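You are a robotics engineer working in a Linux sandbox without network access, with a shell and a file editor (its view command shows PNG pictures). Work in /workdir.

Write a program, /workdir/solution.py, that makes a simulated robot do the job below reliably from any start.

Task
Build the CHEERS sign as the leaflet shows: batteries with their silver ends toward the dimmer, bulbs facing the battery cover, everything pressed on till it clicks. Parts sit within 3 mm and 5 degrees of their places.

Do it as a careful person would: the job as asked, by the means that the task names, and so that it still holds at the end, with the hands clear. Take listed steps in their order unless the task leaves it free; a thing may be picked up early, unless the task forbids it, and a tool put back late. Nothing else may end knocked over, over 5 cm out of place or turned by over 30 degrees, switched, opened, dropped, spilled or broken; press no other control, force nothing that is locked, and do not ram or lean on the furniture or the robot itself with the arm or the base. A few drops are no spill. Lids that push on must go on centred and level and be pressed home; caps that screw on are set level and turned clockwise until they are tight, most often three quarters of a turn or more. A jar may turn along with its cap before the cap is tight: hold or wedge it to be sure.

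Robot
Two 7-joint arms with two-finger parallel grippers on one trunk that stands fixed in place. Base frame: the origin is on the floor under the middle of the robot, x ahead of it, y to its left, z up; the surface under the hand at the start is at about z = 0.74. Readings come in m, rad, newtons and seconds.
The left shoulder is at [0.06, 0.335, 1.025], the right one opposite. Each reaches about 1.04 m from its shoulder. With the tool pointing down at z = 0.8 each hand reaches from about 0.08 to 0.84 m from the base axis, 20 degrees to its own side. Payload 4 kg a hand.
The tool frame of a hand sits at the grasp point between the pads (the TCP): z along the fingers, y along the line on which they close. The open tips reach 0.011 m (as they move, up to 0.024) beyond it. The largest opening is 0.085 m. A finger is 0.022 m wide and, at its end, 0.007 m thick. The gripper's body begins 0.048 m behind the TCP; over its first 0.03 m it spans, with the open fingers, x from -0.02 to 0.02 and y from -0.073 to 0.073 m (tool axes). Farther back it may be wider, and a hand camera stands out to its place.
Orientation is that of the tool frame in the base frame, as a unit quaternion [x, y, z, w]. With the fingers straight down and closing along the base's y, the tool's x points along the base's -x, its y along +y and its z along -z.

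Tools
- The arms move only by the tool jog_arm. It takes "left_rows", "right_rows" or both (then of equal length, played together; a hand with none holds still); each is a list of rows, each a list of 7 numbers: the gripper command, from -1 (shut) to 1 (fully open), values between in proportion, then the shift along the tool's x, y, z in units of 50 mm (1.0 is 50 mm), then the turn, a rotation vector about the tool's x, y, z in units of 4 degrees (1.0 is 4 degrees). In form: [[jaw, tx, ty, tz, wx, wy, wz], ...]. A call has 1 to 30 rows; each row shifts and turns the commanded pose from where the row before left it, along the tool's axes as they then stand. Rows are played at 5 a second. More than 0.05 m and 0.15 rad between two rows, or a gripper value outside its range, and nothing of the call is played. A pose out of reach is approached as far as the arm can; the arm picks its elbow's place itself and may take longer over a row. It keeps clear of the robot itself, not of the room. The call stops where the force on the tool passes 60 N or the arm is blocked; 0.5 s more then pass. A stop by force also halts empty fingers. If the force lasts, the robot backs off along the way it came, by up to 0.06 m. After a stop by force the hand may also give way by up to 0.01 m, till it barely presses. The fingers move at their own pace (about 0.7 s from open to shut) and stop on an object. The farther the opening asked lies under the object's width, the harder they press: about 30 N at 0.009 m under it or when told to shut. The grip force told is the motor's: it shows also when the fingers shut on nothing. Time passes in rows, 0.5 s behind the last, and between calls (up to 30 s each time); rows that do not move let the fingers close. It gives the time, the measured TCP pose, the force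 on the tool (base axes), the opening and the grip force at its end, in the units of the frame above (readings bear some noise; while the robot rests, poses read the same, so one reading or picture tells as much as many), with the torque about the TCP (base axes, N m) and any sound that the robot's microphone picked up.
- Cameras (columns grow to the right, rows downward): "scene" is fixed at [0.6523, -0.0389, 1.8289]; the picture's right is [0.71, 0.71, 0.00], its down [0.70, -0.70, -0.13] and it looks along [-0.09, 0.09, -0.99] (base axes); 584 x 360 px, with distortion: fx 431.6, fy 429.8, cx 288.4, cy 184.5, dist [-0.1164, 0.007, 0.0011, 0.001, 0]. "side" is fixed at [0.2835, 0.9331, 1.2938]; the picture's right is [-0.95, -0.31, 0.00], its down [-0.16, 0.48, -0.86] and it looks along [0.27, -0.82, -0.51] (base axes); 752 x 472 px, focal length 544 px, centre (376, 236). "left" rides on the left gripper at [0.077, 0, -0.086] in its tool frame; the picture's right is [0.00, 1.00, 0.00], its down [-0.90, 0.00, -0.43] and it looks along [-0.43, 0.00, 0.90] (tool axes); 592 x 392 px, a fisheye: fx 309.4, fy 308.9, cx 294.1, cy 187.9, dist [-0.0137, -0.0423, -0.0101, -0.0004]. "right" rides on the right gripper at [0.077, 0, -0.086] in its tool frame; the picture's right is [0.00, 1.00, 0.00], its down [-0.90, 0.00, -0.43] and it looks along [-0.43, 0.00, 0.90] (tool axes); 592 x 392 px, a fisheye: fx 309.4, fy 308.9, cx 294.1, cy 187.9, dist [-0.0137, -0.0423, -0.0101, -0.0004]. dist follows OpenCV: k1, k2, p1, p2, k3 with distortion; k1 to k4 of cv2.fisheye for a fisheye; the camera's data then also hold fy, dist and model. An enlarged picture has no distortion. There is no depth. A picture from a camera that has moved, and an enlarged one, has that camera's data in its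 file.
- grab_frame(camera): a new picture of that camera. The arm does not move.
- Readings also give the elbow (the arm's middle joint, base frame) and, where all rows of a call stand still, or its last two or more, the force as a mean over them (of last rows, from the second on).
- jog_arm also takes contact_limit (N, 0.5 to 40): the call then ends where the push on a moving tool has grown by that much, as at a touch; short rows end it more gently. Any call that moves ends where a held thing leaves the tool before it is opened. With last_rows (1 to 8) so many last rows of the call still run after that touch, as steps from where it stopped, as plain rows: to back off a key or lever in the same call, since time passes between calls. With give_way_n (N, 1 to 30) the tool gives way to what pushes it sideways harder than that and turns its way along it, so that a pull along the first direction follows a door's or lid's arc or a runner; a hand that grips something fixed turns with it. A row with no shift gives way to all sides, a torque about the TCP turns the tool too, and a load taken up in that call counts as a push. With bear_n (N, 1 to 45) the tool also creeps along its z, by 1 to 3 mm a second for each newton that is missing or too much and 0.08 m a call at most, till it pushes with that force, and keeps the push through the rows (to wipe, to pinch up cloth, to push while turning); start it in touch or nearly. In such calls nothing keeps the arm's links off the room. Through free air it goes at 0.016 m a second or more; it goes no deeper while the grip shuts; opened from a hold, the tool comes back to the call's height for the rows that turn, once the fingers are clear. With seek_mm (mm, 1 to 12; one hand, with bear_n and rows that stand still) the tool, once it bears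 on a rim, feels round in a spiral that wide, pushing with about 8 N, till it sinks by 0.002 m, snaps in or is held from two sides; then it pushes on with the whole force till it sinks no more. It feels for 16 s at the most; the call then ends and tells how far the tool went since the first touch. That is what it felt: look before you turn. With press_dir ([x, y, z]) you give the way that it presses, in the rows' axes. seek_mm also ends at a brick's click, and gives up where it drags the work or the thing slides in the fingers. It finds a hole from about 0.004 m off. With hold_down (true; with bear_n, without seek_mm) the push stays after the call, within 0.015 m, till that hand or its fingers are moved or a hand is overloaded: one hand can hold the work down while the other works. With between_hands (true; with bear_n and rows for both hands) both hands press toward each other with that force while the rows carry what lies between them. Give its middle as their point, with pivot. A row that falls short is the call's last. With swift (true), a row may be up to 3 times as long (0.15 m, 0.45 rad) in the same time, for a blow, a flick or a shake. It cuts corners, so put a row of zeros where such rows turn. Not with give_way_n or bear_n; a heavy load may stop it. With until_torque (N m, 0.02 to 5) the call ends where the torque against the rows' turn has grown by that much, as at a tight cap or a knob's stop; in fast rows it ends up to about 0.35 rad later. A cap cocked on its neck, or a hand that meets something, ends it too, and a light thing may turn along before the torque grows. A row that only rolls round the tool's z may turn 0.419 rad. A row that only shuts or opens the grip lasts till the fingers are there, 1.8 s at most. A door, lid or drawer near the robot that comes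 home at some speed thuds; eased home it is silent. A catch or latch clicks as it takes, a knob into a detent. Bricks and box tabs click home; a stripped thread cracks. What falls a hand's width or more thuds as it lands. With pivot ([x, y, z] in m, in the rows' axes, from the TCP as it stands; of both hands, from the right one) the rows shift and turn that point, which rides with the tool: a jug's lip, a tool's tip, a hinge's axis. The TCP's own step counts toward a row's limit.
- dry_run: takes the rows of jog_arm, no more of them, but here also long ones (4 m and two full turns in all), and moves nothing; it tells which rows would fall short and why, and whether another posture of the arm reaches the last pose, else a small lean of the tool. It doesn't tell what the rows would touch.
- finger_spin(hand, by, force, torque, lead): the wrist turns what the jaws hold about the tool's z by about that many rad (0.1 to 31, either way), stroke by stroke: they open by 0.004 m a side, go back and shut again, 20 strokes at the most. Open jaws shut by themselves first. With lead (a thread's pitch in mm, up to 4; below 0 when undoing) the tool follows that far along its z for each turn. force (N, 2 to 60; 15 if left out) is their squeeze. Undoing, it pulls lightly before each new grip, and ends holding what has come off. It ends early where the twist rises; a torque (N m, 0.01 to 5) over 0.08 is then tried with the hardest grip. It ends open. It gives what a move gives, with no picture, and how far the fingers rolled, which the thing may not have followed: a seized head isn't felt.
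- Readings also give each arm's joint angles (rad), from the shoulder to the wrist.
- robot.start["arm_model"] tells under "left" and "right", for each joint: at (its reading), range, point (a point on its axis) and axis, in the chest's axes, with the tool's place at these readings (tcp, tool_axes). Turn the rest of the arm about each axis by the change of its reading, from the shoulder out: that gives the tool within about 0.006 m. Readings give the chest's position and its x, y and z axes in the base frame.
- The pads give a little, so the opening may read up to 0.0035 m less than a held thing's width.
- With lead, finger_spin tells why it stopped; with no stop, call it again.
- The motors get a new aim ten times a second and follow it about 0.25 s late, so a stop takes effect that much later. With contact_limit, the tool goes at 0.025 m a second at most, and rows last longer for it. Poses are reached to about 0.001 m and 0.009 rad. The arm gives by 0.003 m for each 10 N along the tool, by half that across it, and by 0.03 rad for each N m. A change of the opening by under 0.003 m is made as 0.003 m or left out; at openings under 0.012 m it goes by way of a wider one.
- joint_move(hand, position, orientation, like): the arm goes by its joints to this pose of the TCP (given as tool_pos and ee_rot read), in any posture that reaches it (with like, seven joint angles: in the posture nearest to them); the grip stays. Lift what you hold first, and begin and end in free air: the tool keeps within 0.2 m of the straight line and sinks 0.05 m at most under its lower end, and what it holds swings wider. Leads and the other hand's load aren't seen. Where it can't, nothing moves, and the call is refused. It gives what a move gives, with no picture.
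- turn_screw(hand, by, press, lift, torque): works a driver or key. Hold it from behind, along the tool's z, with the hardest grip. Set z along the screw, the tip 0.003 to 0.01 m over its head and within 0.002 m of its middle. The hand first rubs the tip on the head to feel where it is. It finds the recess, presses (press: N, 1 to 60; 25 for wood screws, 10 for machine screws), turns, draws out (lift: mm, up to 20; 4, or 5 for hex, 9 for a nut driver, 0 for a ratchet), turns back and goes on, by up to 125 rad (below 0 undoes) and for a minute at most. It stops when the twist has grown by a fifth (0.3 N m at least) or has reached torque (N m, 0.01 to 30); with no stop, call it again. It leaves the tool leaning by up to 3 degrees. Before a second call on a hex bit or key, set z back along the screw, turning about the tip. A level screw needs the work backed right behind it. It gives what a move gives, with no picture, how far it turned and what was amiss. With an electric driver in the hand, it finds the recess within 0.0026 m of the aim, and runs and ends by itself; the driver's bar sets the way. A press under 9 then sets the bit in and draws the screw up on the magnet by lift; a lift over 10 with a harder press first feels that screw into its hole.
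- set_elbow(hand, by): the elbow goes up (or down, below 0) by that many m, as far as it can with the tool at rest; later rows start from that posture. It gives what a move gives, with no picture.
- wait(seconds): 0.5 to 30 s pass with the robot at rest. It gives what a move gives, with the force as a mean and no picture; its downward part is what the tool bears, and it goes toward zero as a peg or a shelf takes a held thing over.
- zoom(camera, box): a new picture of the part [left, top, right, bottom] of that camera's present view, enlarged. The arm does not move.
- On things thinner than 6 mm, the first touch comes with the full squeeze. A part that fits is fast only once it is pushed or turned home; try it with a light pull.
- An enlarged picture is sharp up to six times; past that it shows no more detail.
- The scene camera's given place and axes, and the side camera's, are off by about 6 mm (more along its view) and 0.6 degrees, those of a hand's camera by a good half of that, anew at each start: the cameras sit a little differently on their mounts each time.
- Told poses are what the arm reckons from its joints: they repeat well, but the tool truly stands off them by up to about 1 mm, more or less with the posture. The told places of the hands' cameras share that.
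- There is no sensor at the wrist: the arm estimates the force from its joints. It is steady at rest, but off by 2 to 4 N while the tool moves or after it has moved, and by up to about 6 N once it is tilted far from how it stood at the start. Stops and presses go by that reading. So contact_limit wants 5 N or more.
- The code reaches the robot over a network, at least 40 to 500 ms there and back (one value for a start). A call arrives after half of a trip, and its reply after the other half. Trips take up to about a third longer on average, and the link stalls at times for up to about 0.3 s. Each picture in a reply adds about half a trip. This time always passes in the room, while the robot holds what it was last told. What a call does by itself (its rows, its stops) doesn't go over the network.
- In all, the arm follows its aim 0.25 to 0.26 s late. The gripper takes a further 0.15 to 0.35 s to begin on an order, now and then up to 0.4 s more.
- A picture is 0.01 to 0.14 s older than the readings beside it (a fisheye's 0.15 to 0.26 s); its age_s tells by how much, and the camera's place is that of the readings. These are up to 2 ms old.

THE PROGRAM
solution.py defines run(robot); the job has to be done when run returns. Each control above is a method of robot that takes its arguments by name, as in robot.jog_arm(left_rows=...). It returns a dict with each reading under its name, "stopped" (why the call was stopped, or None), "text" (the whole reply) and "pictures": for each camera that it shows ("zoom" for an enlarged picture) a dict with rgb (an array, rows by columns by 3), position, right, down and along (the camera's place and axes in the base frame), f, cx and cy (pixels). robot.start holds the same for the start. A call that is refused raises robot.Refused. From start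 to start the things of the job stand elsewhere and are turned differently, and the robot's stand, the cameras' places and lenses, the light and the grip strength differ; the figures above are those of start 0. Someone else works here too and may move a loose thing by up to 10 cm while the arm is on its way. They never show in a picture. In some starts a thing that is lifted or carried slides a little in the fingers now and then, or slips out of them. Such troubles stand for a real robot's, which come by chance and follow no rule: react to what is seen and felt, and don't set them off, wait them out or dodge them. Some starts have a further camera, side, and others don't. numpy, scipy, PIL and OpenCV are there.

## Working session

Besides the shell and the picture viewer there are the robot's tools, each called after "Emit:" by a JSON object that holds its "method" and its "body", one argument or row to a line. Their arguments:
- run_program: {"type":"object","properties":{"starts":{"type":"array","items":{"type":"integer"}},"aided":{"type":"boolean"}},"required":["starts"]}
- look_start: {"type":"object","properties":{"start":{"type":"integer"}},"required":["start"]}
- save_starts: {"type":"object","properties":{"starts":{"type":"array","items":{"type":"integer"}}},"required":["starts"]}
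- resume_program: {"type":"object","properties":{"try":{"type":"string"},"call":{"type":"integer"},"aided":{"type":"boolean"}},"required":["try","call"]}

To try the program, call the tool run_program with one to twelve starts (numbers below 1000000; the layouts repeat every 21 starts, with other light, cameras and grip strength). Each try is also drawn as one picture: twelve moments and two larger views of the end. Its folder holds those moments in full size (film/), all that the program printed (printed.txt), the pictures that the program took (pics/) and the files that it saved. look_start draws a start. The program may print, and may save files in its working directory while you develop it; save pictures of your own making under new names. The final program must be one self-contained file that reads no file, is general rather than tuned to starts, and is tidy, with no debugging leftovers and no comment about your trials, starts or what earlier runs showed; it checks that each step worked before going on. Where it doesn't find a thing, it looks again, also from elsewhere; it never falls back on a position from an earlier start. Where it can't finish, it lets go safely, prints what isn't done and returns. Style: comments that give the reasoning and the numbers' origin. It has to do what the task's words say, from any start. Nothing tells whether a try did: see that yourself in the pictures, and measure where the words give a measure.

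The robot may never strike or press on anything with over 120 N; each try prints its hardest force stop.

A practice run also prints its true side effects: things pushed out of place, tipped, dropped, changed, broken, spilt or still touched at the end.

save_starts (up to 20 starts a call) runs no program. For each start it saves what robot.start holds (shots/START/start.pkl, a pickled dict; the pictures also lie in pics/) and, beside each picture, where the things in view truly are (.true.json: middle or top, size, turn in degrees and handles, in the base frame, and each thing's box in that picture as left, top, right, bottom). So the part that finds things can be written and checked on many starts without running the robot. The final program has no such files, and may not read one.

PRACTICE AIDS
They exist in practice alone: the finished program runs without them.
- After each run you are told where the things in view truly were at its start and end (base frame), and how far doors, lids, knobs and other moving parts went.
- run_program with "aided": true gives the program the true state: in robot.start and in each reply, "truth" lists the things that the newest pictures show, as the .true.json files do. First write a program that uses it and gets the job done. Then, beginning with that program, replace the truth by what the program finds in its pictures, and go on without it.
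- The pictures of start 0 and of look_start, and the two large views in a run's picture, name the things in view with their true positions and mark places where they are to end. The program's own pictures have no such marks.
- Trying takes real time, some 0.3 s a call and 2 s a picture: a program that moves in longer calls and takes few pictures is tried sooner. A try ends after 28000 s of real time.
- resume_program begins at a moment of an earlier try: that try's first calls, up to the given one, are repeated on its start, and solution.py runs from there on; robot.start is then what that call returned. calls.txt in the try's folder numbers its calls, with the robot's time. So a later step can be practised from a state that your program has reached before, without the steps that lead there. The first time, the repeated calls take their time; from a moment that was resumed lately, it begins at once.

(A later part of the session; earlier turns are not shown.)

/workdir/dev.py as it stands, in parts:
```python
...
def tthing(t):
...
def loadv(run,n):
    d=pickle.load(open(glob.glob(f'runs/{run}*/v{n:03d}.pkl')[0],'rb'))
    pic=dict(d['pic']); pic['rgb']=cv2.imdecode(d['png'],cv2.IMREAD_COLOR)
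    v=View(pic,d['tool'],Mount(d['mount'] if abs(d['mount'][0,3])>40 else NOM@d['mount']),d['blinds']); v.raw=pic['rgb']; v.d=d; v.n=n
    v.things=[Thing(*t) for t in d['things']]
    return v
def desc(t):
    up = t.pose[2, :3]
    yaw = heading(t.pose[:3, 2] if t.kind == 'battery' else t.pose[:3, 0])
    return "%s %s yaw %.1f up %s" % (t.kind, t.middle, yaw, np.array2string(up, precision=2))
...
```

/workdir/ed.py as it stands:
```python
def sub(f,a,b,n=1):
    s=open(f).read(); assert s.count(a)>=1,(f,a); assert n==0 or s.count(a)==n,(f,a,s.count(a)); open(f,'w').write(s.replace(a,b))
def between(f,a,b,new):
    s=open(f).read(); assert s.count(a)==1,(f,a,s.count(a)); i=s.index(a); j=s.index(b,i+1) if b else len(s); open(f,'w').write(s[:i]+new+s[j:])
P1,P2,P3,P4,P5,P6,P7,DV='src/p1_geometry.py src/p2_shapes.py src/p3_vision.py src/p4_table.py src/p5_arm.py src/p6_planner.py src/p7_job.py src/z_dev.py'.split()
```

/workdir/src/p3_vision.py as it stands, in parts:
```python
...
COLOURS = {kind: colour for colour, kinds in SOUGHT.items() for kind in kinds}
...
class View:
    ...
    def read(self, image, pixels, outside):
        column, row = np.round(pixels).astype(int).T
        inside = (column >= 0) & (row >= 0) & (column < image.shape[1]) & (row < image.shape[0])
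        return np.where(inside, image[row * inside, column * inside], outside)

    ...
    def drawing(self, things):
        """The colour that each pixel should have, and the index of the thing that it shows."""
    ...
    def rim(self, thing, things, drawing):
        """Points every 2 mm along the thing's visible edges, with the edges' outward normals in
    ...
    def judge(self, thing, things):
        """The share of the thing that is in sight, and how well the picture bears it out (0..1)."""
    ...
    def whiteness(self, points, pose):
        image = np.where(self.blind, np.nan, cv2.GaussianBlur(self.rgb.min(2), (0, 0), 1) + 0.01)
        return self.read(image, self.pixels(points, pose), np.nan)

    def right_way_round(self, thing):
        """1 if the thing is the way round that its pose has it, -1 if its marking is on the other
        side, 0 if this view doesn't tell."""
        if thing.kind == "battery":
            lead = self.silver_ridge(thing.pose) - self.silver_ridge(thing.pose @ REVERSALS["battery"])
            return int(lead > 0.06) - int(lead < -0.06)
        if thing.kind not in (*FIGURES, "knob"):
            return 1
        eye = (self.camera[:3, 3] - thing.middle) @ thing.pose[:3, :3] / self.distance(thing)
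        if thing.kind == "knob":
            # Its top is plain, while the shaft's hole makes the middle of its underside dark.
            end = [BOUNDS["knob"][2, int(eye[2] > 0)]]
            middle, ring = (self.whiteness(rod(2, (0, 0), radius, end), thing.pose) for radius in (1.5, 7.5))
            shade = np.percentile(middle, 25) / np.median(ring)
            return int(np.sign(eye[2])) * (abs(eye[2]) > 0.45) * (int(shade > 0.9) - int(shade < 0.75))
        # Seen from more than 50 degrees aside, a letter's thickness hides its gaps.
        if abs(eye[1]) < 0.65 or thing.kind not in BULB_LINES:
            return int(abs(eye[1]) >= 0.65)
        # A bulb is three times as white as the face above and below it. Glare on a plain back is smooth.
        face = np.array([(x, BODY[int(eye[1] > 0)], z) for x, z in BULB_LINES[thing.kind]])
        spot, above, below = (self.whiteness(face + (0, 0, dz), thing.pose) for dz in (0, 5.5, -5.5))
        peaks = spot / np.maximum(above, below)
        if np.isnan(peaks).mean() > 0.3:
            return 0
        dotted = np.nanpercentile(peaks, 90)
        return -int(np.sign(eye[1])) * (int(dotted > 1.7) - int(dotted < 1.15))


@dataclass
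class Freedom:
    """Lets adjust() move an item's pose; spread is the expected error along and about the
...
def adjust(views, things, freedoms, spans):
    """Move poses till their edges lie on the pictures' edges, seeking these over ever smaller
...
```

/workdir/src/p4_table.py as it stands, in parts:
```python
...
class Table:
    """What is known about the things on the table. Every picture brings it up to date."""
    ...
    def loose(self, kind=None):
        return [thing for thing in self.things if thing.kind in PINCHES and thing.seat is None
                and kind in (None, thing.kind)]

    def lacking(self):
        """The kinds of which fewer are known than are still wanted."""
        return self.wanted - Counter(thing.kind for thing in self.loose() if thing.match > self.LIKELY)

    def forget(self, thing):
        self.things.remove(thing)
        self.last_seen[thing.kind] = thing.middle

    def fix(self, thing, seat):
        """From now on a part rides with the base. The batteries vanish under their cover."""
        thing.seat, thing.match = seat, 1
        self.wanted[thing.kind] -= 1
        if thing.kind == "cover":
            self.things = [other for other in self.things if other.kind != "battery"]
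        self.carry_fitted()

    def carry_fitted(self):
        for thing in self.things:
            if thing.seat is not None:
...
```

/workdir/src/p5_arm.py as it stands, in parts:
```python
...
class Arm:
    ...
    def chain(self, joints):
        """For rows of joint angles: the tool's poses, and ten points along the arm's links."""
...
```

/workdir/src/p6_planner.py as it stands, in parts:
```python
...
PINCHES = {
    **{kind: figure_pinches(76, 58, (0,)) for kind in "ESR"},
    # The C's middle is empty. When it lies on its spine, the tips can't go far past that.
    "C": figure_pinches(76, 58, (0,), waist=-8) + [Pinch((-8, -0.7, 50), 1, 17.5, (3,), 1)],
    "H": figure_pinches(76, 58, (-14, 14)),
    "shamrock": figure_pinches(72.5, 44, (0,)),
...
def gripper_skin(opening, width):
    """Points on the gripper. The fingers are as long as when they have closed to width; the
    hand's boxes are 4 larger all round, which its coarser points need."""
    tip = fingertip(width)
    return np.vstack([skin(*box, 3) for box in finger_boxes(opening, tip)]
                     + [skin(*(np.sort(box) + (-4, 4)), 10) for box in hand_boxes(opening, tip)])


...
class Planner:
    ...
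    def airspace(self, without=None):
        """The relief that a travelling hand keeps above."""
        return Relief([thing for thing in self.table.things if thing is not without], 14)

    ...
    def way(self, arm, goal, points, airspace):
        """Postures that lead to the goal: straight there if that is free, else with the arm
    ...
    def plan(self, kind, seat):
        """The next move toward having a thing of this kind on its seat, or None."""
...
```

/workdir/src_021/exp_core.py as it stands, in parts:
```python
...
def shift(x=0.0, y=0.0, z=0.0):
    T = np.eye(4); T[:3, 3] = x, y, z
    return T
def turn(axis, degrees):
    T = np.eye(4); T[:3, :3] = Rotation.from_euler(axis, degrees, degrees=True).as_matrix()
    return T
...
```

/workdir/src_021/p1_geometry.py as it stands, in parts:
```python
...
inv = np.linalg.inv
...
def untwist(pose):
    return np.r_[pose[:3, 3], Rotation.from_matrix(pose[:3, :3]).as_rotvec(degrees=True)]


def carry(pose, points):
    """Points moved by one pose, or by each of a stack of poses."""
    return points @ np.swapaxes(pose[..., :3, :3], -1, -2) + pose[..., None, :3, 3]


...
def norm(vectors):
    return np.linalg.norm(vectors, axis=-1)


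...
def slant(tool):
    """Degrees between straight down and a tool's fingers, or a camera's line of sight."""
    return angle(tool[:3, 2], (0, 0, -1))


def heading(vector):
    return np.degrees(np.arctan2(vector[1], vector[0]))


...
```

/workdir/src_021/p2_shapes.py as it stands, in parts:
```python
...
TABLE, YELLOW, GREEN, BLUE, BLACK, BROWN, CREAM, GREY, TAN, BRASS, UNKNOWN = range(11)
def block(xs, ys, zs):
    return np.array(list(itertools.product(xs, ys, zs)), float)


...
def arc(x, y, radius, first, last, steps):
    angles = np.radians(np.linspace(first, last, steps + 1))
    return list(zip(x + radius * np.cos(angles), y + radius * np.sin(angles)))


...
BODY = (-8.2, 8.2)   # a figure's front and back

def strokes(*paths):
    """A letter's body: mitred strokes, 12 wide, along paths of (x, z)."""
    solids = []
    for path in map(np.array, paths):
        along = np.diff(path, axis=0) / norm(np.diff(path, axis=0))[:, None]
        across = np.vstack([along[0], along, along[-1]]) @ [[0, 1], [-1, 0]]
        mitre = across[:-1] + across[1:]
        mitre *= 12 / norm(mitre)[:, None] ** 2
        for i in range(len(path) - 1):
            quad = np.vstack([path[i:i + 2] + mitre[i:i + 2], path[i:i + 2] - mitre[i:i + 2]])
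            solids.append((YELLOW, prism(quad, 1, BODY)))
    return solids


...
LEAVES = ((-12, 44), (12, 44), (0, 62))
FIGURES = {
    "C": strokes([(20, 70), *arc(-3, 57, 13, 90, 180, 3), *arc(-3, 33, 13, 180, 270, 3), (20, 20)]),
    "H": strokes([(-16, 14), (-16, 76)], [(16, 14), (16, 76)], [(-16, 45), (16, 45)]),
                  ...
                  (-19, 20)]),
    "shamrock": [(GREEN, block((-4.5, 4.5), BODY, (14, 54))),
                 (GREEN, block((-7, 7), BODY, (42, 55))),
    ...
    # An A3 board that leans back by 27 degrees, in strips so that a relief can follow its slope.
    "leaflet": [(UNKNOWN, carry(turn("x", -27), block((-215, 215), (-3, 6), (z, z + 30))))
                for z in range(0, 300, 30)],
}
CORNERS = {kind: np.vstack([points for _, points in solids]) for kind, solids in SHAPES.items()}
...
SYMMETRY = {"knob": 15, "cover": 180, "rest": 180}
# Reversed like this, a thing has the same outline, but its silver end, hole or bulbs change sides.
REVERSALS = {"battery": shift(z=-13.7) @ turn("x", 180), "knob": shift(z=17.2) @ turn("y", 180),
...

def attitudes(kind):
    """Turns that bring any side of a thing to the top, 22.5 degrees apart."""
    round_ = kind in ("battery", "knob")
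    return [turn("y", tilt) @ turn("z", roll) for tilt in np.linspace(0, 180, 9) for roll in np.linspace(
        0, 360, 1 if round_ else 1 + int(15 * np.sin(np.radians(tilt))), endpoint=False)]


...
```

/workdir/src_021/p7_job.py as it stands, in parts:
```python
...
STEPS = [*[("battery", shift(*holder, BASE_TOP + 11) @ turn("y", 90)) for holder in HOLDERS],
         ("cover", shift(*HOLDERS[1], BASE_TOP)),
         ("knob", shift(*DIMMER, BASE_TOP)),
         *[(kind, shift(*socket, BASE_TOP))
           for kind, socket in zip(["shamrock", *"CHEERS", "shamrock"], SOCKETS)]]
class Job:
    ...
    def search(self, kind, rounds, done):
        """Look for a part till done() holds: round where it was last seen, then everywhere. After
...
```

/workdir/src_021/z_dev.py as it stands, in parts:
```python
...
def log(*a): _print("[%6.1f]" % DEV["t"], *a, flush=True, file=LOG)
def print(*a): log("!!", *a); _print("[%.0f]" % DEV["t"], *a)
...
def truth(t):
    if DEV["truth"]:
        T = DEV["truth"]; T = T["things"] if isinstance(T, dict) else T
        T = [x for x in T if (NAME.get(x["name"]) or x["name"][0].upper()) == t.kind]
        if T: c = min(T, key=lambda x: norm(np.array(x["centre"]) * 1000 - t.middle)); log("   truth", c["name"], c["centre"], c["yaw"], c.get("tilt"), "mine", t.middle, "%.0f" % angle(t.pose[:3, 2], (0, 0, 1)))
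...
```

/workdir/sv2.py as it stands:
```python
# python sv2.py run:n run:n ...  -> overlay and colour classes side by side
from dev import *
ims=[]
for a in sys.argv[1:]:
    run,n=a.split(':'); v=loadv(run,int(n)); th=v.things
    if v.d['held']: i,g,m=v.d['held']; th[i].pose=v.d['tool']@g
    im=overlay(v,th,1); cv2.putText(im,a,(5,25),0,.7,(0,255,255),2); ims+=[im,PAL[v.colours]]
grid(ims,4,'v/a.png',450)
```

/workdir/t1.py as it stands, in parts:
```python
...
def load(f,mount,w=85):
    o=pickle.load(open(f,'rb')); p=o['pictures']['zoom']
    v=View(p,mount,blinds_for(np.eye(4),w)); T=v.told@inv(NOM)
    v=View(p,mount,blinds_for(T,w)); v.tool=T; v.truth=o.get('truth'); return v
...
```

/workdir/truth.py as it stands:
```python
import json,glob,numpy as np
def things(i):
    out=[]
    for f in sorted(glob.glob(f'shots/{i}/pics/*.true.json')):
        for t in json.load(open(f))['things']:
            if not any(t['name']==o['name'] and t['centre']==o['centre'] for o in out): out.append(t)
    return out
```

```bash
cd /workdir && export OMP_NUM_THREADS=1 && cat > e1.py <<'EOF'
from ed import *
between(P2,'FIGURES = {\n    "C": strokes','    "shamrock": [(GREEN','''STROKES = {
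    "C": [[(20, 70), *arc(-3, 57, 13, 90, 180, 3), *arc(-3, 33, 13, 180, 270, 3), (20, 20)]],
    "H": [[(-16, 14), (-16, 76)], [(16, 14), (16, 76)], [(-16, 45), (16, 45)]],
    "E": [[(20, 70), (-15, 70), (-15, 20), (20, 20)], [(-15, 45), (14, 45)]],
    "R": [[(-16, 14), (-16, 70), *arc(2, 57, 13, 90, -90, 5), (-16, 44)], [(2, 44), (16, 22), (16, 14)]],
    "S": [[(19, 70), *arc(-3, 57.5, 12.5, 90, 270, 5), *arc(3, 32.5, 12.5, 90, -90, 5), (-19, 20)]],
}
FIGURES = {
    **{letter: strokes(paths) for letter, paths in STROKES.items()},
''')
sub(P2,'def strokes(*paths):','def strokes(paths):')
between(P2,'# Reversed like this','def attitudes','''# Reversed like this, a thing looks much the same, but its silver end, hole or bulbs change sides.
REVERSALS = {"battery": shift(z=-13.7) @ turn("x", 180), "knob": shift(z=17.2) @ turn("y", 180),
             **{kind: turn("z", 180) for kind in FIGURES}}
# Points (x, z), about 2 apart, among which a figure's bulbs are.
BULB_LINES = {letter: [point for path in paths for a, b in zip(path, path[1:])
                       for point in np.linspace(a, b, int(norm(np.subtract(b, a)) / 2), endpoint=False)]
              for letter, paths in STROKES.items()}
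BULB_LINES["shamrock"] = [(x + dx, z + dz) for x, z in LEAVES for dx in (-3, 0, 3) for dz in (-3, 0, 3)]


''')
between(P3,"        # Seen from more than 50 degrees aside","@dataclass\nclass Freedom",'''        # A bulb is three times as white as the face round it. Glare on a plain back is smooth.
        face = np.array([(x, BODY[int(eye[1] > 0)], z) for x, z in BULB_LINES[thing.kind]])
        around = [self.whiteness(face + offset, thing.pose) for offset in block((-4, 4), [0], (-4, 4))]
        peaks = self.whiteness(face, thing.pose) / np.max(around, 0)
        if abs(eye[1]) < 0.65 or np.isnan(peaks).mean() > 0.3:   # over 50 degrees aside, or hidden
            return 0
        dotted = np.nanpercentile(peaks, 90)
        return -int(np.sign(eye[1])) * (int(dotted > 1.6) - int(dotted < 1.15))


''')
sub(P4,'''                    self.things.remove(thing)

    @staticmethod
    def well_placed''','''                    self.things.remove(thing)
        self.rename()

    def rename(self):
        """Letters that don't lie flat look much alike, so one too many is then one that is missing."""
        for thing in reversed(self.loose()):
            missing = [kind for kind in self.lacking() if COLOURS[kind] == COLOURS[thing.kind] == YELLOW]
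            if (missing and len(self.loose(thing.kind)) > self.wanted[thing.kind]
                    and abs(thing.pose[2, 1]) < 0.9 and thing is not self.carried):
                thing.kind, thing.sided = missing[0], 0

    @staticmethod
    def well_placed''')
EOF
python e1.py; python lg.py 021_start47 | cut -c1-150 | grep -n -A14 "TAKE left R" | sed -n 1,40p
cat > t26.py <<'EOF'
from dev import *
for a in sys.argv[1:]:
    run,n=a.split(':'); v=loadv(run,int(n)); i,g,m=v.d['held']; things=v.things; thing=things[i]; tool=v.d['tool']; before=tool@g
    fall=tool[:3, :3] @ (tool[2, :3] * (-1, 0, -1)); s=''
    for slide in (0,4,8,13,19,26,33,40):
        thing.pose=shift(*slide*fall)@before; frame=shift(*thing.middle-tool[:3,3])@tool
        miss=adjust([v],things,[Freedom(thing,frame,(3,1,min(slide,1),.3,.3,.3))],(5,3,1.5,1))
        s+=' | %d: %.2f n%d %.2f %.2f'%(slide,miss,len(v.rim(thing,things,v.drawing(things))[0]),*v.judge(thing,things))
    print(a,thing.kind,s)
EOF
python t26.py 021_start47:76 021_start47:77; python sv2.py 021_start47:76 021_start47:77
```

```text
35:[ 971.6] TAKE left R [623.5 399. 750.6] yaw -104.4 down pinch 1 slant 33 lean 0 open 61
36-[ 998.2] PUT R [505.1 138.7 778. ] yaw 180.0 std
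37:[1021.5] TAKE left R [505.1 138.7 778. ] yaw 180.0 std pinch 0 slant 16 lean 0 open 32
38-[1062.9] v77 grip [ 9.2 -0.3 26.7] d [ 8.5 -0.4 13.1] [-0. -0. -0.] 0.13 0.81 w 17.5 UNTRUSTED
39-[1062.9] !! Setback: the R has slid too far in the fingers
40-[1065.6] PUT R [504.9 20.6 778. ] yaw 180.0 std
41-[1073.7] v78 grip [ 9.3 0.7 26.7] d [0.2 1. 0. ] [0. 0. 0.] 0.71 0.55 w 17.5 UNTRUSTED
42:[1084.8] TAKE left R [504.9 20.6 778. ] yaw 180.0 std pinch 0 slant 16 lean 0 open 32
43-[1088.1] v79 * moved R [500.3 21.6 778. ] yaw -179.3 std [-4.7 1. 0. ]
44-[1116.3] v81 grip [ 7.2 0.1 27.7] d [ 7.6 0.1 13. ] [-0. -0. 0.] 0.13 0.80 w 17.5 UNTRUSTED
45-[1116.3] !! Setback: the R has slid too far in the fingers
46-[1119.0] PUT R [504.7 20.3 778. ] yaw 180.0 std
47:[1138.1] TAKE left R [504.7 20.3 778. ] yaw 180.0 std pinch 0 slant 16 lean 0 open 32
48-[1140.5] v83 * moved R [501.9 22.7 778. ] yaw -179.7 std [-2.8 2.4 0. ]
49-[1170.1] v85 grip [ 8. 0.1 27.6] d [ 8. 0.3 13. ] [ 0. -0. 0.] 0.14 0.81 w 17.5 UNTRUSTED
50-[1170.1] !! Setback: the R has slid too far in the fingers
51-[1172.8] PUT R [505.1 20.4 778. ] yaw 180.0 std
52:[1192.0] TAKE left R [505.1 20.4 778. ] yaw 180.0 std pinch 0 slant 16 lean 0 open 32
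53-[1195.3] v87 * moved R [501. 20.5 778. ] yaw 178.9 std [-4.1 0.1 0. ]
54-[1223.5] v89 grip [ 8.4 0.3 27.2] d [ 8.2 0.3 13.1] [ 0. -0. 0.] 0.14 0.81 w 17.5 UNTRUSTED
55-[1223.5] !! Setback: the R has slid too far in the fingers
56-[1226.3] PUT R [504.7 20.6 778. ] yaw 180.0 std
57:[1245.5] TAKE left R [504.7 20.6 778. ] yaw 180.0 std pinch 0 slant 16 lean 0 open 32
58-[1248.9] v91 * moved R [499.9 22. 778. ] yaw -179.4 std [-4.8 1.4 0. ]
59-[1276.9] v93 grip [ 8.3 0.2 27.6] d [ 8. 0.4 13.1] [ 0. -0. 0.] 0.14 0.81 w 17.5 UNTRUSTED
60-[1276.9] !! Setback: the R has slid too far in the fingers
61-[1279.6] PUT R [504.9 20.6 778. ] yaw 180.0 std
62:[1298.8] TAKE left R [504.9 20.6 778. ] yaw 180.0 std pinch 0 slant 16 lean 0 open 32
63-[1302.3] v95 * moved R [500.5 20.2 778. ] yaw 178.8 std [-4.4 -0.4 0. ]
64-[1330.4] v97 grip [ 7.2 0.2 26.4] d [ 7.5 0.3 13. ] [ 0. -0. 0.] 0.14 0.79 w 17.5 UNTRUSTED
65-[1330.4] !! Setback: the R has slid too far in the fingers
66-[1333.0] PUT R [504.7 20.4 778. ] yaw 180.0 std
67:[1352.4] TAKE left R [504.7 20.4 778. ] yaw 180.0 std pinch 0 slant 16 lean 0 open 32
68-[1355.7] v99 * moved R [501.5 21.3 778. ] yaw 179.7 std [-3.3 0.9 0. ]
69-[1383.7] v101 grip [ 8.6 0.3 27. ] d [ 8.3 0.5 13. ] [ 0. -0. 0.] 0.14 0.79 w 17.5 UNTRUSTED
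70-[1383.7] !! Setback: the R has slid too far in the fingers
71-[1386.4] PUT R [504.8 20.5 778. ] yaw 180.0 std
72:[1406.2] TAKE left R [504.8 20.5 778. ] yaw 180.0 std pinch 0 slant 16 lean 0 open 32
73-[1409.7] v103 * moved R [495.2 22.2 778. ] yaw -176.7 std [-9.6 1.6 0. ]
74-[1437.6] v105 grip [ 7.3 -0.2 28.3] d [ 7.9 -0.1 13. ] [-0. -0. -0.] 0.12 0.80 w 17.5 UNTRUSTED
021_start47:76 R  | 0: 0.90 n107 0.44 0.89 | 4: 0.78 n112 0.41 0.92 | 8: 1.16 n125 0.45 0.77 | 13: 1.35 n121 0.46 0.70 | 19: 1.41 n125 0.49 0.65 | 26: 1.55 n134 0.53 0.54 | 33: 1.49 n140 0.52 0.53 | 40: 1.61 n169 0.53 0.46
021_start47:77 R  | 0: 1.42 n24 0.14 0.53 | 4: 1.78 n24 0.15 0.32 | 8: 1.70 n22 0.15 0.29 | 13: 0.23 n19 0.12 0.81 | 19: 0.08 n19 0.14 0.82 | 26: 1.68 n17 0.10 0.39 | 33: 1.91 n17 0.06 0.27 | 40: 2.00 n30 0.04 0.22
```

View /workdir/v/a.png

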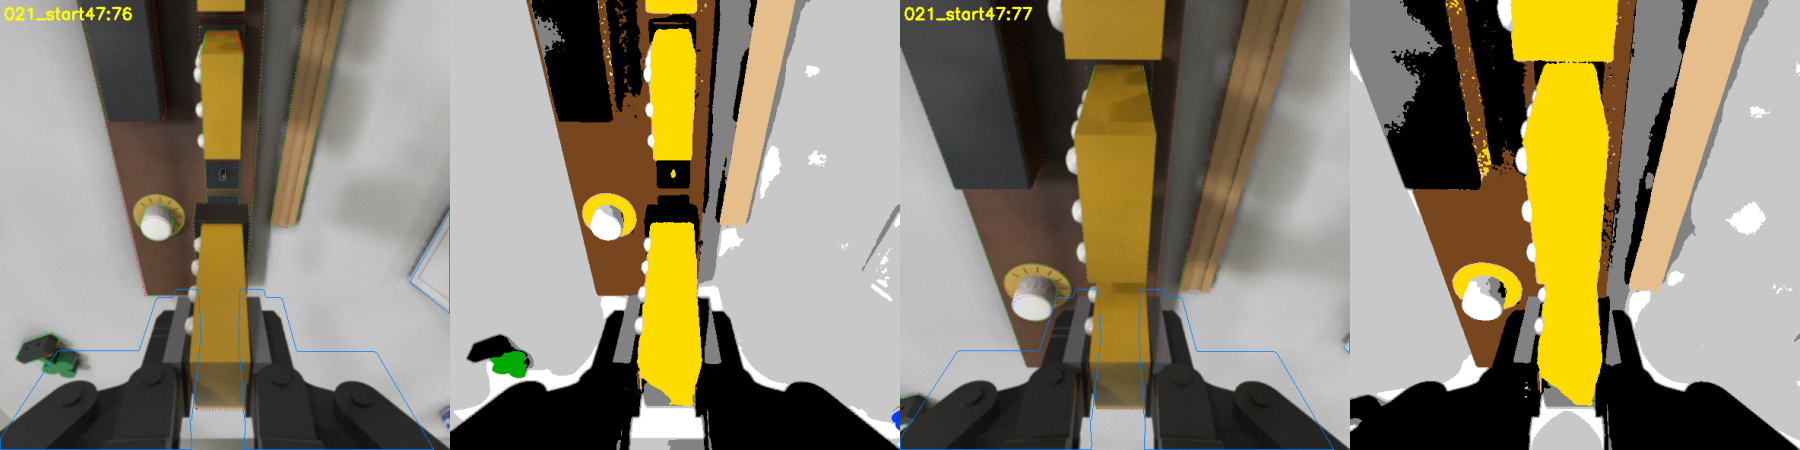

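```bash
cd /workdir && cat > t27.py <<'EOF'
import glob,re,numpy as np
from collections import defaultdict
R=defaultdict(list)
for f in sorted(glob.glob('runs/019*/log.txt')+glob.glob('runs/02*/log.txt')):
    kind=None
    for l in open(f):
        m=re.search(r'TAKE \w+ (\w+)',l)
        if m: kind=m[1]
        m=re.search(r'v(\d+) +grip .* d \[(.*?)\] \[(.*?)\] (\S+) (\S+)',l)
        if m: R['fig' if kind not in('battery','cover') else kind].append((float(m[4]),float(m[5]),*map(float,m[2].split()),'UNTRUSTED' in l,f[5:-8]+':'+m[1]))
for k,r in R.items():
    A=np.array([x[:6] for x in r],float)
    for lo,hi in zip((0,.12,.16,.2,.25,.3,.4,.6),(.12,.16,.2,.25,.3,.4,.6,1.1)):
        s=(A[:,0]>=lo)&(A[:,0]<hi)
        if s.any(): d=np.linalg.norm(A[s,2:5],axis=1); print(k,lo,hi,'n',s.sum(),'match med %.2f'%np.median(A[s,1]),'d>1.5: %d d>3: %d untrusted %d'%((d>1.5).sum(),(d>3).sum(),A[s,5].sum()))
print([(x[0],x[1],x[2:5],x[6]) for x in R['fig'] if x[0]<.25 and abs(x[2])+abs(x[4])>1.5 and 'start47' not in x[6]])
EOF
python t27.py
```

```text
battery 0.3 0.4 n 71 match med 0.91 d>1.5: 0 d>3: 0 untrusted 0
battery 0.4 0.6 n 175 match med 0.94 d>1.5: 12 d>3: 10 untrusted 2
battery 0.6 1.1 n 5 match med 0.95 d>1.5: 0 d>3: 0 untrusted 0
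cover 0.6 1.1 n 80 match med 1.00 d>1.5: 20 d>3: 4 untrusted 1
fig 0 0.12 n 2 match med 0.79 d>1.5: 2 d>3: 2 untrusted 2
fig 0.12 0.16 n 13 match med 0.81 d>1.5: 12 d>3: 12 untrusted 12
fig 0.16 0.2 n 6 match med 0.91 d>1.5: 1 d>3: 1 untrusted 0
fig 0.2 0.25 n 75 match med 0.91 d>1.5: 7 d>3: 6 untrusted 3
fig 0.25 0.3 n 121 match med 0.97 d>1.5: 9 d>3: 7 untrusted 1
fig 0.3 0.4 n 409 match med 0.96 d>1.5: 45 d>3: 34 untrusted 12
fig 0.4 0.6 n 65 match med 0.92 d>1.5: 19 d>3: 12 untrusted 21
fig 0.6 1.1 n 411 match med 0.94 d>1.5: 25 d>3: 5 untrusted 32
[(0.22, 0.86, (-0.4, 0.1, 4.3), '019_start25:79'), (0.18, 0.9, (1.5, 0.1, 4.1), '019_start26:86'), (0.23, 0.81, (-0.8, 0.1, 4.0), '019_start29:104'), (0.22, 0.98, (-1.3, 0.0, 12.4), '020_start39:57'), (0.24, 0.85, (-1.1, 0.1, 19.0), '020_start45:73'), (0.22, 0.97, (-1.7, 0.1, -0.0), '021_start48:77'), (0.24, 0.99, (-1.1, -0.1, 18.2), '021_start59:59'), (0.24, 0.82, (-0.8, -0.0, 4.0), '021_start59:84')]
```

```bash
cd /workdir && export OMP_NUM_THREADS=1 && python lg.py 021_start53 | cut -c1-150 | tail -32; cat t19.py; python sv2.py 021_start53:81 021_start53:82
```

```text
[1056.8] TAKE left S [408.4 130.5 778. ] yaw 150.0 std pinch 0 slant 0 lean 0 open 32
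[1109.7] SEARCH shamrock 4
[1121.7] v81 * moved shamrock [844.2 -11.6 750.7] yaw -103.0 down [-0.1 -3.6 0. ]
[1121.7] search -> True
[1121.7] TAKE left shamrock [844.2 -11.6 750.7] yaw -103.0 down pinch 2 slant 33 lean 0 open 51
[1121.7] !! Setback: there is no free way for the arm
[1121.7] TAKE left shamrock [844.2 -11.6 750.7] yaw -103.0 down pinch 2 slant 33 lean 0 open 51
[1121.7] !! Setback: there is no free way for the arm
[1121.7] TAKE left shamrock [844.2 -11.6 750.7] yaw -103.0 down pinch 2 slant 33 lean 0 open 51
[1121.7] !! Setback: there is no free way for the arm
[1121.7] TAKE left shamrock [844.2 -11.6 750.7] yaw -103.0 down pinch 2 slant 33 lean 0 open 51
[1121.7] !! Setback: there is no free way for the arm
[1121.7] TAKE right shamrock [844.2 -11.6 750.7] yaw -103.0 down pinch 2 slant 52 lean 0 open 49
[1147.2] v82 * moved shamrock [843.2 -8.3 750.7] yaw -103.3 down [-1. 3.3 0. ]
[1147.2] !! Setback: the shamrock lies otherwise than was thought
[1148.5] SEARCH shamrock 4
[1174.9] v86 * moved rest [667.2 251.8 743. ] yaw 90.3 std [3.4 1.6 0. ]
[1227.8] v95 * moved rest [663.2 250.1 743. ] yaw 90.3 std [-4. -1.7 0. ]
[1307.8] v107 base True [-0.3 5.3 0. 0. 0. 0.3] 0.24 1.00
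[1318.5] v109 * moved rest [664.7 249.6 743. ] yaw 90.3 std [-0.7 -3. 0. ]
[1324.0] search -> True
[1324.0] TAKE right shamrock [845. -11.7 750.7] yaw -103.1 down pinch 2 slant 52 lean 0 open 49
[1333.3] !! Setback: there is no free way for the arm
[1333.3] SEARCH shamrock 4
[1355.1] v114 * moved rest [667.2 251.7 743. ] yaw 90.3 std [3.3 1.8 0. ]
[1409.7] v123 * moved rest [663.8 250.4 743. ] yaw 90.2 std [-3.4 -1.4 0. ]
[1490.2] v135 base True [0.3 4.8 0. 0. 0. 0.2] 0.24 1.00
[1505.0] v138 * moved shamrock [844.8 -12.5 750.7] yaw -103.2 down [ 2.1 -2.6 0. ]
[1510.3] v139 * moved rest [666.5 249.7 743. ] yaw 90.1 std [ 3.1 -0.1 0. ]
[1640.1] search -> False
[1640.1] !! Giving up, as no shamrock is to be seen where it can be taken. Not done: shamrock
[1645.0] !! END pictures 161
from dev import *
import truth
class R: pass
r=R(); r.start=pickle.load(open('shots/11/start.pkl','rb'))
arms=[Arm(r,'left'),Arm(r,'right')]; tb=Table(k for k,_ in STEPS)
v=loadv('020_start38',86); tb.things=v.things
tb.base=next(t for t in tb.things if t.kind=='base')
pl=Planner(arms,tb)
for a in arms: a.joints=pl.PARKED
H=next(t for t in tb.things if t.kind=='H'); L=next(t for t in tb.things if t.kind=='leaflet')
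print(desc(H),L.pose[:3,3],heading(L.pose[:3,0]),[ (t['centre'],t['yaw'],t['size']) for t in truth.things(17) if t['name']=='leaflet'])
print('H in leaflet frame',carry(inv(L.pose),H.middle))
kind,seat=STEPS[7]
print(pl.plan(kind,tb.base.pose@seat))
tb.things.remove(L); m=pl.plan(kind,tb.base.pose@seat); print(m and (m.grasp.pinch,slant(m.grasp.tool),m.grasp.tool[:3,2]))
```

View /workdir/v/a.png

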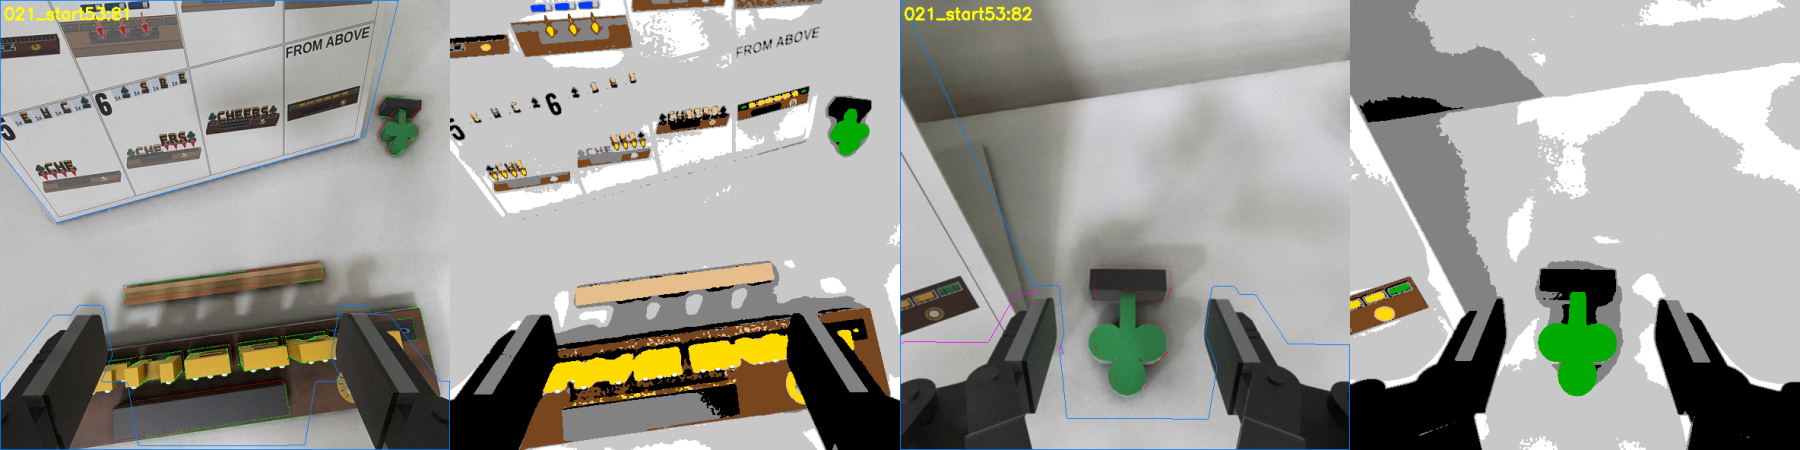

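```bash
cd /workdir && export OMP_NUM_THREADS=1 && cat truth.py | head -20; cat > t28.py <<'EOF'
from dev import *
import truth,re as RE
for s in range(20):
    T=[tthing(t) for t in truth.things(s)]; L=next(t for t in T if t.kind=='leaflet'); B=next(t for t in T if t.kind=='base')
    near=[]
    for t in T:
        if t.kind in PINCHES:
            p=carry(inv(L.pose)@t.pose,CORNERS[t.kind]); d=np.hypot(np.maximum(abs(p[:,0])-210,0),np.maximum(-p[:,1],0)).min()
            if d<75: near.append('%s %.0f %s'%(t.kind,d,np.round(carry(inv(L.pose),t.middle)[0,:2])))
    errs=[]
    for f in sorted(glob.glob('runs/0[12]*/log.txt')):
        if int(RE.search(r'start(\d+)',f)[1])%21==s and int(f[5:8])>=18:
            m=RE.search(r'leaflet \[(.*?)\] (\S+)',open(f).read())
            if m:
                E=shift(*map(float,m[1].split()))@turn('z',float(m[2])); errs.append(np.round(untwist(inv(L.pose)@E)[[0,1,5]],1))
    print(s,'rel base',np.round(L.pose[:2,3]-B.pose[:2,3]),'yaw %.0f'%heading(L.pose[:3,0]),near,*errs)
print([t for t in truth.things(11) if t['name']=='leaflet'])
EOF
python t28.py
```

```text
import json,glob,numpy as np
def things(i):
    out=[]
    for f in sorted(glob.glob(f'shots/{i}/pics/*.true.json')):
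        for t in json.load(open(f))['things']:
            if not any(t['name']==o['name'] and t['centre']==o['centre'] for o in out): out.append(t)
    return outTraceback (most recent call last):
  File "/workdir/t28.py", line 4, in <module>
    T=[tthing(t) for t in truth.things(s)]; L=next(t for t in T if t.kind=='leaflet'); B=next(t for t in T if t.kind=='base')
                                              ~~~~^^^^^^^^^^^^^^^^^^^^^^^^^^^^^^^^^^^
StopIteration
```

```bash
cd /workdir && export OMP_NUM_THREADS=1 && sed -i "s/L=next(t for t in T if t.kind=='leaflet'); B=/L=next((t for t in T if t.kind=='leaflet'),None); B=/; s/^    near=\[\]/    near=[]\n    if L is None: print(s,'no truth'); continue/" t28.py && python t28.py
```

```text
0 no truth
1 rel base [290.   7.] yaw -91 ['battery 64 [250. -66.]', 'battery 48 [-247.  -63.]', 'cover 28 [ 16. -67.]', 'shamrock 45 [155. -81.]'] [23.3  3.3  1. ] [21.2  2.5  1.2] [30.1  9.8  0.7]
2 no truth
3 no truth
4 no truthTraceback (most recent call last):
  File "/workdir/t28.py", line 4, in <module>
    T=[tthing(t) for t in truth.things(s)]; L=next((t for t in T if t.kind=='leaflet'),None); B=next(t for t in T if t.kind=='base')
                                                                                                ~~~~^^^^^^^^^^^^^^^^^^^^^^^^^^^^^^^^
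StopIteration
```

```bash
cd /workdir && ls runs/020_start22 | grep -v '^v[0-9]' ; ls shots; cat t7.py | head -20; grep -l "leaflet" *.py
```

```text
calls.txt
film
film.png
log.txt
pics
printed.txt
solution.py
0
1
10
11
12
13
14
15
16
17
18
19
2
3
4
5
6
7
8
9
from dev import *
import truth
JJ=[]
def cmp(tb,T):
    miss=[];used=set();errs=[]
    for t in T:
        if t.kind in('leaflet',): continue
        c=[x for x in tb.things if x.kind==t.kind and norm(x.middle-t.middle)<12]
        if not c: miss.append(desc(t)); continue
        x=c[0]; used.add(x)
        if t.kind=='battery': a=angle(x.pose[:3,2],t.pose[:3,2])
        else: a=min(norm(untwist(inv(x.pose@w)@t.pose)[3:]) for w in twins(t.kind))
        JJ.append(x.sided) if x.kind in REVERSALS and x.sided==0 and print('unsided',desc(x)) else 0; errs.append((norm((x.middle-t.middle)),a))
        if a>6 or errs[-1][0]>5: print('    OFF',desc(x),'true',desc(t))
    for m in miss: print('    MISS',m)
    for x in tb.things:
        if x not in used and x.kind!='leaflet': print('    FALSE',desc(x))
    print('    err max',np.max(errs,0),'mean',np.mean(errs,0))
if __name__=='__main__':
  for s in eval(sys.argv[1]):
dev.py
lay.py
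lg.py
solution.py
stats.py
t11.py
t19.py
t20.py
t28.py
t7.py
```

```bash
cd /workdir && export OMP_NUM_THREADS=1 && cat > t28.py <<'EOF'
from dev import *
import re as RE
TR={}
for d in sorted(glob.glob('runs/01[3-9]*')+glob.glob('runs/020*')):
    s=int(RE.search(r'start(\d+)',d)[1])%21
    if s in TR or not glob.glob(d+'/v016.pkl'): continue
    out={}
    for n in range(1,17):
        T=pickle.load(open(f'{d}/v{n:03d}.pkl','rb'))['truth']; T=T['things'] if isinstance(T,dict) else T or []
        for t in T: out[t['name'],tuple(np.round(t['centre'],2))]=t
    TR[s]=list(out.values())
pickle.dump(TR,open('layouts.pkl','wb'))
for s in sorted(TR):
    T=[tthing(t) for t in TR[s]]; L=next((t for t in T if t.kind=='leaflet'),None); B=next(t for t in T if t.kind=='base')
    near=[]
    if L is None: print(s,'no truth'); continue
    for t in T:
        if t.kind in PINCHES:
            p=carry(inv(L.pose)@t.pose,CORNERS[t.kind]); d=np.hypot(np.maximum(abs(p[:,0])-210,0),np.maximum(-p[:,1],0)).min()
            if d<50: near.append('%s %.0f %s'%(t.kind,d,np.round(carry(inv(L.pose),t.middle)[0,:2])))
    errs=[]
    for f in sorted(glob.glob('runs/0[12]*/log.txt')):
        if int(RE.search(r'start(\d+)',f)[1])%21==s and int(f[5:8])>=18:
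            m=RE.search(r'leaflet \[(.*?)\] (\S+)',open(f).read())
            if m:
                E=shift(*map(float,m[1].split()))@turn('z',float(m[2])); errs.append(np.round(untwist(inv(L.pose)@E)[[0,1,5]],1))
    print(s,'base',np.round(B.pose[:2,3]),'rel',np.round(L.pose[:2,3]-B.pose[:2,3]),'yaw %.0f'%heading(L.pose[:3,0]),near,*errs)
print([t for t in TR[11] if t['name']=='leaflet'])
EOF
python t28.py
```

```text
0 base [555. 150.] rel [270.  65.] yaw -93 [] [47.7  5.9  1.5] [43.5  4.1  1.7]
1 base [555. 100.] rel [290.   7.] yaw -91 ['battery 48 [-247.  -63.]', 'cover 28 [ 16. -67.]', 'shamrock 45 [155. -81.]'] [23.3  3.3  1. ] [21.2  2.5  1.2] [30.1  9.8  0.7]
2 base [555. 150.] rel [286. -20.] yaw -88 ['knob 29 [-11. -40.]'] [7.5 2.1 0.8] [9.2 6.3 1. ] [9.2 0.5 0.9]
3 base [555. 100.] rel [281.  -9.] yaw -85 ['E 45 [ 98. -87.]'] [12.8  4.1  1.2] [9.8 6.3 1.5]
4 base [605. 150.] rel [286.  25.] yaw -87 ['cover 37 [-45. -84.]'] [13.1  2.4  0.8] [13.3  7.7  0.4]
5 base [655. 100.] rel [227. -13.] yaw -93 ['cover 37 [-12. -59.]'] [7.9 6.7 0.9] [4.3 6.5 0.9]
6 base [555. 150.] rel [268. -23.] yaw -92 ['cover 34 [-21. -81.]', 'S 45 [-206.  -82.]'] [3.4 9.6 1.4] [3.3 4.8 0.3]
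7 base [605. 100.] rel [289. -77.] yaw -88 ['cover 21 [-51. -80.]'] [ 2.7 13.7  1.5] [4.9 2.3 0.4]
8 base [555. 250.] rel [267. -21.] yaw -90 ['cover 24 [-62. -60.]', 'shamrock 35 [195. -69.]'] [5.2 3.3 0.4] [11.1  8.6  0.3]
9 base [555. 250.] rel [297. -62.] yaw -90 ['battery 20 [-38. -30.]'] [1.1 5.5 0.1] [ 0.6 15.   2. ]
10 base [605. 150.] rel [298. -24.] yaw -90 [] [-1.8  1.9 -0.8] [ 3.8  2.7 -0.7]
11 base [555. 250.] rel [250.  -1.] yaw -81 ['R 38 [-195.  -68.]', 'shamrock 30 [264.  -2.]'] [1.1 3.2 0.4] [4.4 2.8 0.4]
12 base [605. 100.] rel [268.  26.] yaw -82 [] [20.3  3.   1.4] [ 6.5 -3.6  0.5]
13 base [555. 200.] rel [291.   2.] yaw -92 ['battery 33 [ 54. -55.]'] [17.2  3.5  1.1] [15.6 -0.3  0.1]
14 base [605. 250.] rel [264.  10.] yaw -91 ['cover 33 [-47. -57.]', 'knob 45 [249. -40.]'] [1.7 3.9 0.2] [-2.4  3.3  0.2]
15 base [555. 100.] rel [279. 110.] yaw -96 ['cover 17 [121. -76.]'] [68.4  3.   2.5] [75.2  0.4  1.7]
16 base [605. 150.] rel [248. 126.] yaw -99 ['cover 35 [ 87. -58.]'] [60.3  0.3  1.5]
17 base [555. 250.] rel [276. -51.] yaw -86 [] [6.  5.  1.1] [-0.2  6.7  0.5] [4.6 9.8 1.5]
18 base [605.  50.] rel [281.  -8.] yaw -83 [] [3.6 3.7 0.5] [3.4 2.5 0. ]
19 base [605. 100.] rel [238.  -9.] yaw -84 ['cover 35 [-46. -55.]', 'knob 36 [236. -39.]', 'S 40 [-213.  -65.]'] [1.8 5.8 0.1] [ 2.4 -1.3 -0.6]
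[{'name': 'leaflet', 'centre': [0.9, 0.264, 0.873], 'size': [0.42, 0.193, 0.265], 'yaw': -81.0, 'tilt': 0, 'foot_top_z': [0.74, 1.005]}]
```

```bash
cd /workdir && export OMP_NUM_THREADS=1 && cat > t29.py <<'EOF'
from dev import *
class R: pass
r=R(); r.start=pickle.load(open('shots/11/start.pkl','rb'))
arms=[Arm(r,'left'),Arm(r,'right')]; tb=Table(k for k,_ in STEPS)
v=loadv('021_start53',82); tb.things=v.things
tb.base=next(t for t in tb.things if t.kind=='base')
pl=Planner(arms,tb)
for a in arms: a.joints=pl.PARKED
S=next(t for t in tb.things if t.kind=='shamrock' and t.seat is None); L=next(t for t in tb.things if t.kind=='leaflet')
T=[tthing(t) for t in pickle.load(open('layouts.pkl','rb'))[11]]
TS=min((t for t in T if t.kind=='shamrock'),key=lambda t:norm(t.middle-S.middle)); TL=next(t for t in T if t.kind=='leaflet')
print(desc(S),desc(TS),untwist(inv(TL.pose)@L.pose))
S.pose=shift(*(TS.middle-S.middle)[:2])@S.pose
kind,seat=STEPS[-1]
for dy in (-6,0,6):
  for dx in (-4,0,4,8,12):
    L.pose=TL.pose@shift(dx,dy); t0=time.time()
    m=pl.plan(kind,tb.base.pose@seat); s='none'
    if m:
        g=m.grasp; a=g.arm
        s='%s pinch %d slant %.0f lean %.0f open %.0f lift %.0f'%(a.side,PINCHES[kind].index(g.pinch),slant(g.tool),np.degrees(np.arcsin(g.tool[2,1])),g.opening,a.chain(g.joints)[0][0,2,3]-g.tool[2,3])
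        try: s+=' way %d'%len(pl.way(a,g.joints,gripper_skin(round(g.opening),0),pl.airspace()))
        except Setback: s+=' NO WAY'
    print(dx,dy,s,'%.1fs'%(time.time()-t0))
EOF
python t29.py; grep -h "TAKE.*shamrock \[8" runs/*start11/log.txt runs/*start32/log.txt
```

```text
shamrock [844.2  -11.62 750.71] yaw -103.0 up [ 0.    1.   -0.03] shamrock [844.24 -12.06 751.01] yaw -103.0 up [ 0.    1.   -0.03] [4.38 2.76 0.   0.   0.   0.43]
-4 -6 none 1.2s
0 -6 none 1.3s
4 -6 none 1.3s
8 -6 none 1.3s
12 -6 none 1.3s
-4 0 right pinch 2 slant 42 lean 0 open 51 lift 65 way 1 1.0s
0 0 right pinch 2 slant 42 lean 0 open 51 lift 65 way 1 1.0s
4 0 right pinch 2 slant 42 lean 0 open 49 lift 65 way 1 1.2s
8 0 none 1.3s
12 0 none 1.3s
-4 6 left pinch 2 slant 33 lean 0 open 54 lift 65 way 1 0.8s
0 6 left pinch 2 slant 33 lean 0 open 54 lift 65 way 1 0.8s
4 6 left pinch 2 slant 33 lean 0 open 51 lift 65 way 1 1.0s
8 6 right pinch 2 slant 42 lean 0 open 49 lift 65 way 1 1.3s
12 6 none 1.3s
[1416.5] TAKE right shamrock [844.2 -13.7 750.7] yaw -103.5 up [ 0.    1.   -0.03] pinch 2 slant 42 lean 0 open 54
```

```bash
cd /workdir && export OMP_NUM_THREADS=1 && cat > e2.py <<'EOF'
from ed import *
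sub(P2,'''    "leaflet": [(UNKNOWN, carry(turn("x", -27), block((-215, 215), (-3, 6), (z, z + 30))))
                for z in range(0, 300, 30)],''','''    "leaflet": [(UNKNOWN, carry(turn("x", -27), block((-212, 212), (-2, 6), strip)))
                for strip in itertools.pairwise([*range(0, 60, 10), *range(60, 301, 30)])],''')
EOF
python e2.py; python --version; python t29.py
```

```text
Python 3.13.15
shamrock [844.2  -11.62 750.71] yaw -103.0 up [ 0.    1.   -0.03] shamrock [844.24 -12.06 751.01] yaw -103.0 up [ 0.    1.   -0.03] [4.38 2.76 0.   0.   0.   0.43]
-4 -6 right pinch 2 slant 42 lean 0 open 54 lift 65 way 1 0.8s
0 -6 right pinch 2 slant 42 lean 0 open 54 lift 65 way 1 0.8s
4 -6 left pinch 2 slant 33 lean 0 open 51 lift 80 way 1 1.0s
8 -6 none 1.4s
12 -6 none 1.3s
-4 0 left pinch 2 slant 33 lean 0 open 54 lift 65 way 1 0.9s
0 0 left pinch 2 slant 33 lean 0 open 54 lift 65 way 1 0.9s
4 0 left pinch 2 slant 33 lean 0 open 51 lift 65 way 1 1.1s
8 0 left pinch 2 slant 33 lean 0 open 51 lift 65 way 1 1.1s
12 0 none 1.4s
-4 6 left pinch 2 slant 33 lean 0 open 54 lift 65 way 1 0.8s
0 6 left pinch 2 slant 33 lean 0 open 54 lift 65 way 1 0.8s
4 6 left pinch 2 slant 33 lean 0 open 54 lift 65 way 1 0.9s
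8 6 left pinch 2 slant 33 lean 0 open 51 lift 65 way 1 1.0s
12 6 right pinch 2 slant 25 lean -6 open 51 lift 65 way 1 1.4s
```

```bash
cd /workdir && for f in runs/01[89]*/log.txt runs/02*/log.txt; do awk -v f=$f '/FIT knob/{on=1; printf "%s:", substr(f,6,11)} on&&/lower h/{printf " L%s%s", $(NF>0?0:0)~/True/?"+":"", gensub(/.*lower h (\S+).*/,"\\1",1)} on&&/ press /{printf " P%s%s", ($0~/seek/?"s":""), gensub(/.*(True|False) (\[.*\]).*/,"\\1\\2",1)} on&&/confirmed|Setback/{on=0; print ($0~/Setback/? " SETBACK":"")}' $f; done | sed 's/  */ /g; s/False//g; s/True/+/g' | cut -c1-170
```

```text
018_start0/: L-0.2 L9.1 Ps+[-0.9 0. -3.3] P+[-0.9 0. -3.3]
018_start12: L-0.5 L1.9 P+[ 0.1 -0.7 -1.8]
018_start17: L0.1 L-0.2 P+[-0.4 -0.5 -2.6]
018_start18: L0.9 L1.6 P+[ 0.9 0.9 -3.2]
018_start19: L0.0 L1.7 P+[-0.1 -0.2 0.1]
018_start3/: L-0.2 L1.5 P+[ 0.7 -0.3 -2.4]
019_start22: L-0.4 L1.2 P+[-0.3 -0.8 -1.5]
019_start23: L-0.7 L2.1 P+[-0.6 -0.1 -0. ]
019_start25: L-0.3 L1.6 P+[-0.3 -0.2 -2.1]
019_start26: L-0.6 L8.7 Ps+[-0.2 1.7 0.2] P+[-0.2 1.8 0.1]
019_start27: L-1.0 L1.6 P+[ 0.6 0.6 -1.8]
019_start28: L0.9 L8.3 Ps+[-1.7 -2.5 0. ] P+[-1.5 -2.1 -1.2]
019_start29: L-0.7 L1.3 P+[-0.2 0.2 -3.2]
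019_start30: L0.2 L1.9 P+[ 0.6 -0.2 0.5]
019_start31: L-0.5 L1.9 P+[ 0.2 0.8 -1.5]
019_start32: L0.5 L8.3 Ps+[-2. -0.2 -0.6] P+[-1.4 -0.1 -3.1]
019_start34: L0.2 L2.0 P+[ 0.3 -0.1 0.5]
019_start35: L0.5 L1.7 P+[ 0.2 -0. -1.4]
020_start22: L-0.7 L1.6 P+[-0.5 -0.7 -0.3]
020_start23: L0.4 L7.8 P+[-0.9 0.5 -0.6]
020_start36: L0.7 L1.0 P+[ 0.1 -0.6 -1.5]
020_start37: L-0.5 L1.5 P+[ 0.1 0.1 -1.3]
020_start38: L-0.2 L1.5 P+[-0.3 -0.1 -2. ]
020_start39: L0.5 L1.3 P+[ 0.5 -0.4 -2.6]
020_start40: L0.2 L1.2 P+[-0.2 -0.4 -0.1]
020_start42: L-0.4 L1.6 P+[ 0.3 -0. -0.4]
020_start43: L-0.0 L1.7 P+[-0.1 -1.3 -3.1]
020_start44: L-0.4 L9.2 Ps+[-1.4 0.9 0.1] P+[-1.6 1. -0.1]
020_start45: L0.3 L1.4 P+[ 0.1 0.2 -0.4]
020_start46: L-0.1 L1.4 P+[-0.2 0.6 0.1]
021_start47: L0.2 L1.4 P+[-0.2 0.9 -0.2]
021_start48: L-0.1 L1.5 P+[ 0.5 0.3 -1.1]
021_start49: L-0.4 L1.4 P+[ 0.2 -0. -2.4]
021_start50: L-0.8 L1.4 P+[ 0.2 0. -3.4]
021_start51: L-0.8 L1.6 P+[ 0.3 -1.2 -2.7]
021_start52: L0.1 L1.6 P+[ 0.2 -0.7 0.1]
021_start53: L0.4 L1.7 P+[-0.2 0.3 -3.8]
021_start54: L0.3 L1.5 P+[ 0.8 -0.2 -3. ]
021_start55: L-0.3 L15.8 Ps[2.6 1. 1.9] P[ 7.3 2.1 -1.5] L0.0 Ps[ 0.5 9.5 -1.6] P[ 2. 10.6 -2.7] L0.1 Ps[11.9 -1.4 -2.7] P[11.9 -1.5 -2.8] SETBACK
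021_start55: L0.2 L1.4 P+[ 0.7 0.3 -3.2]
021_start56: L-0.8 L1.0 P+[ 0.2 -0.1 -2.4]
021_start57: L-0.9 L1.7 P+[ 1.3 1.2 -2.6]
021_start59: L1.1 L1.9 P+[0. 0. 0.6]
```

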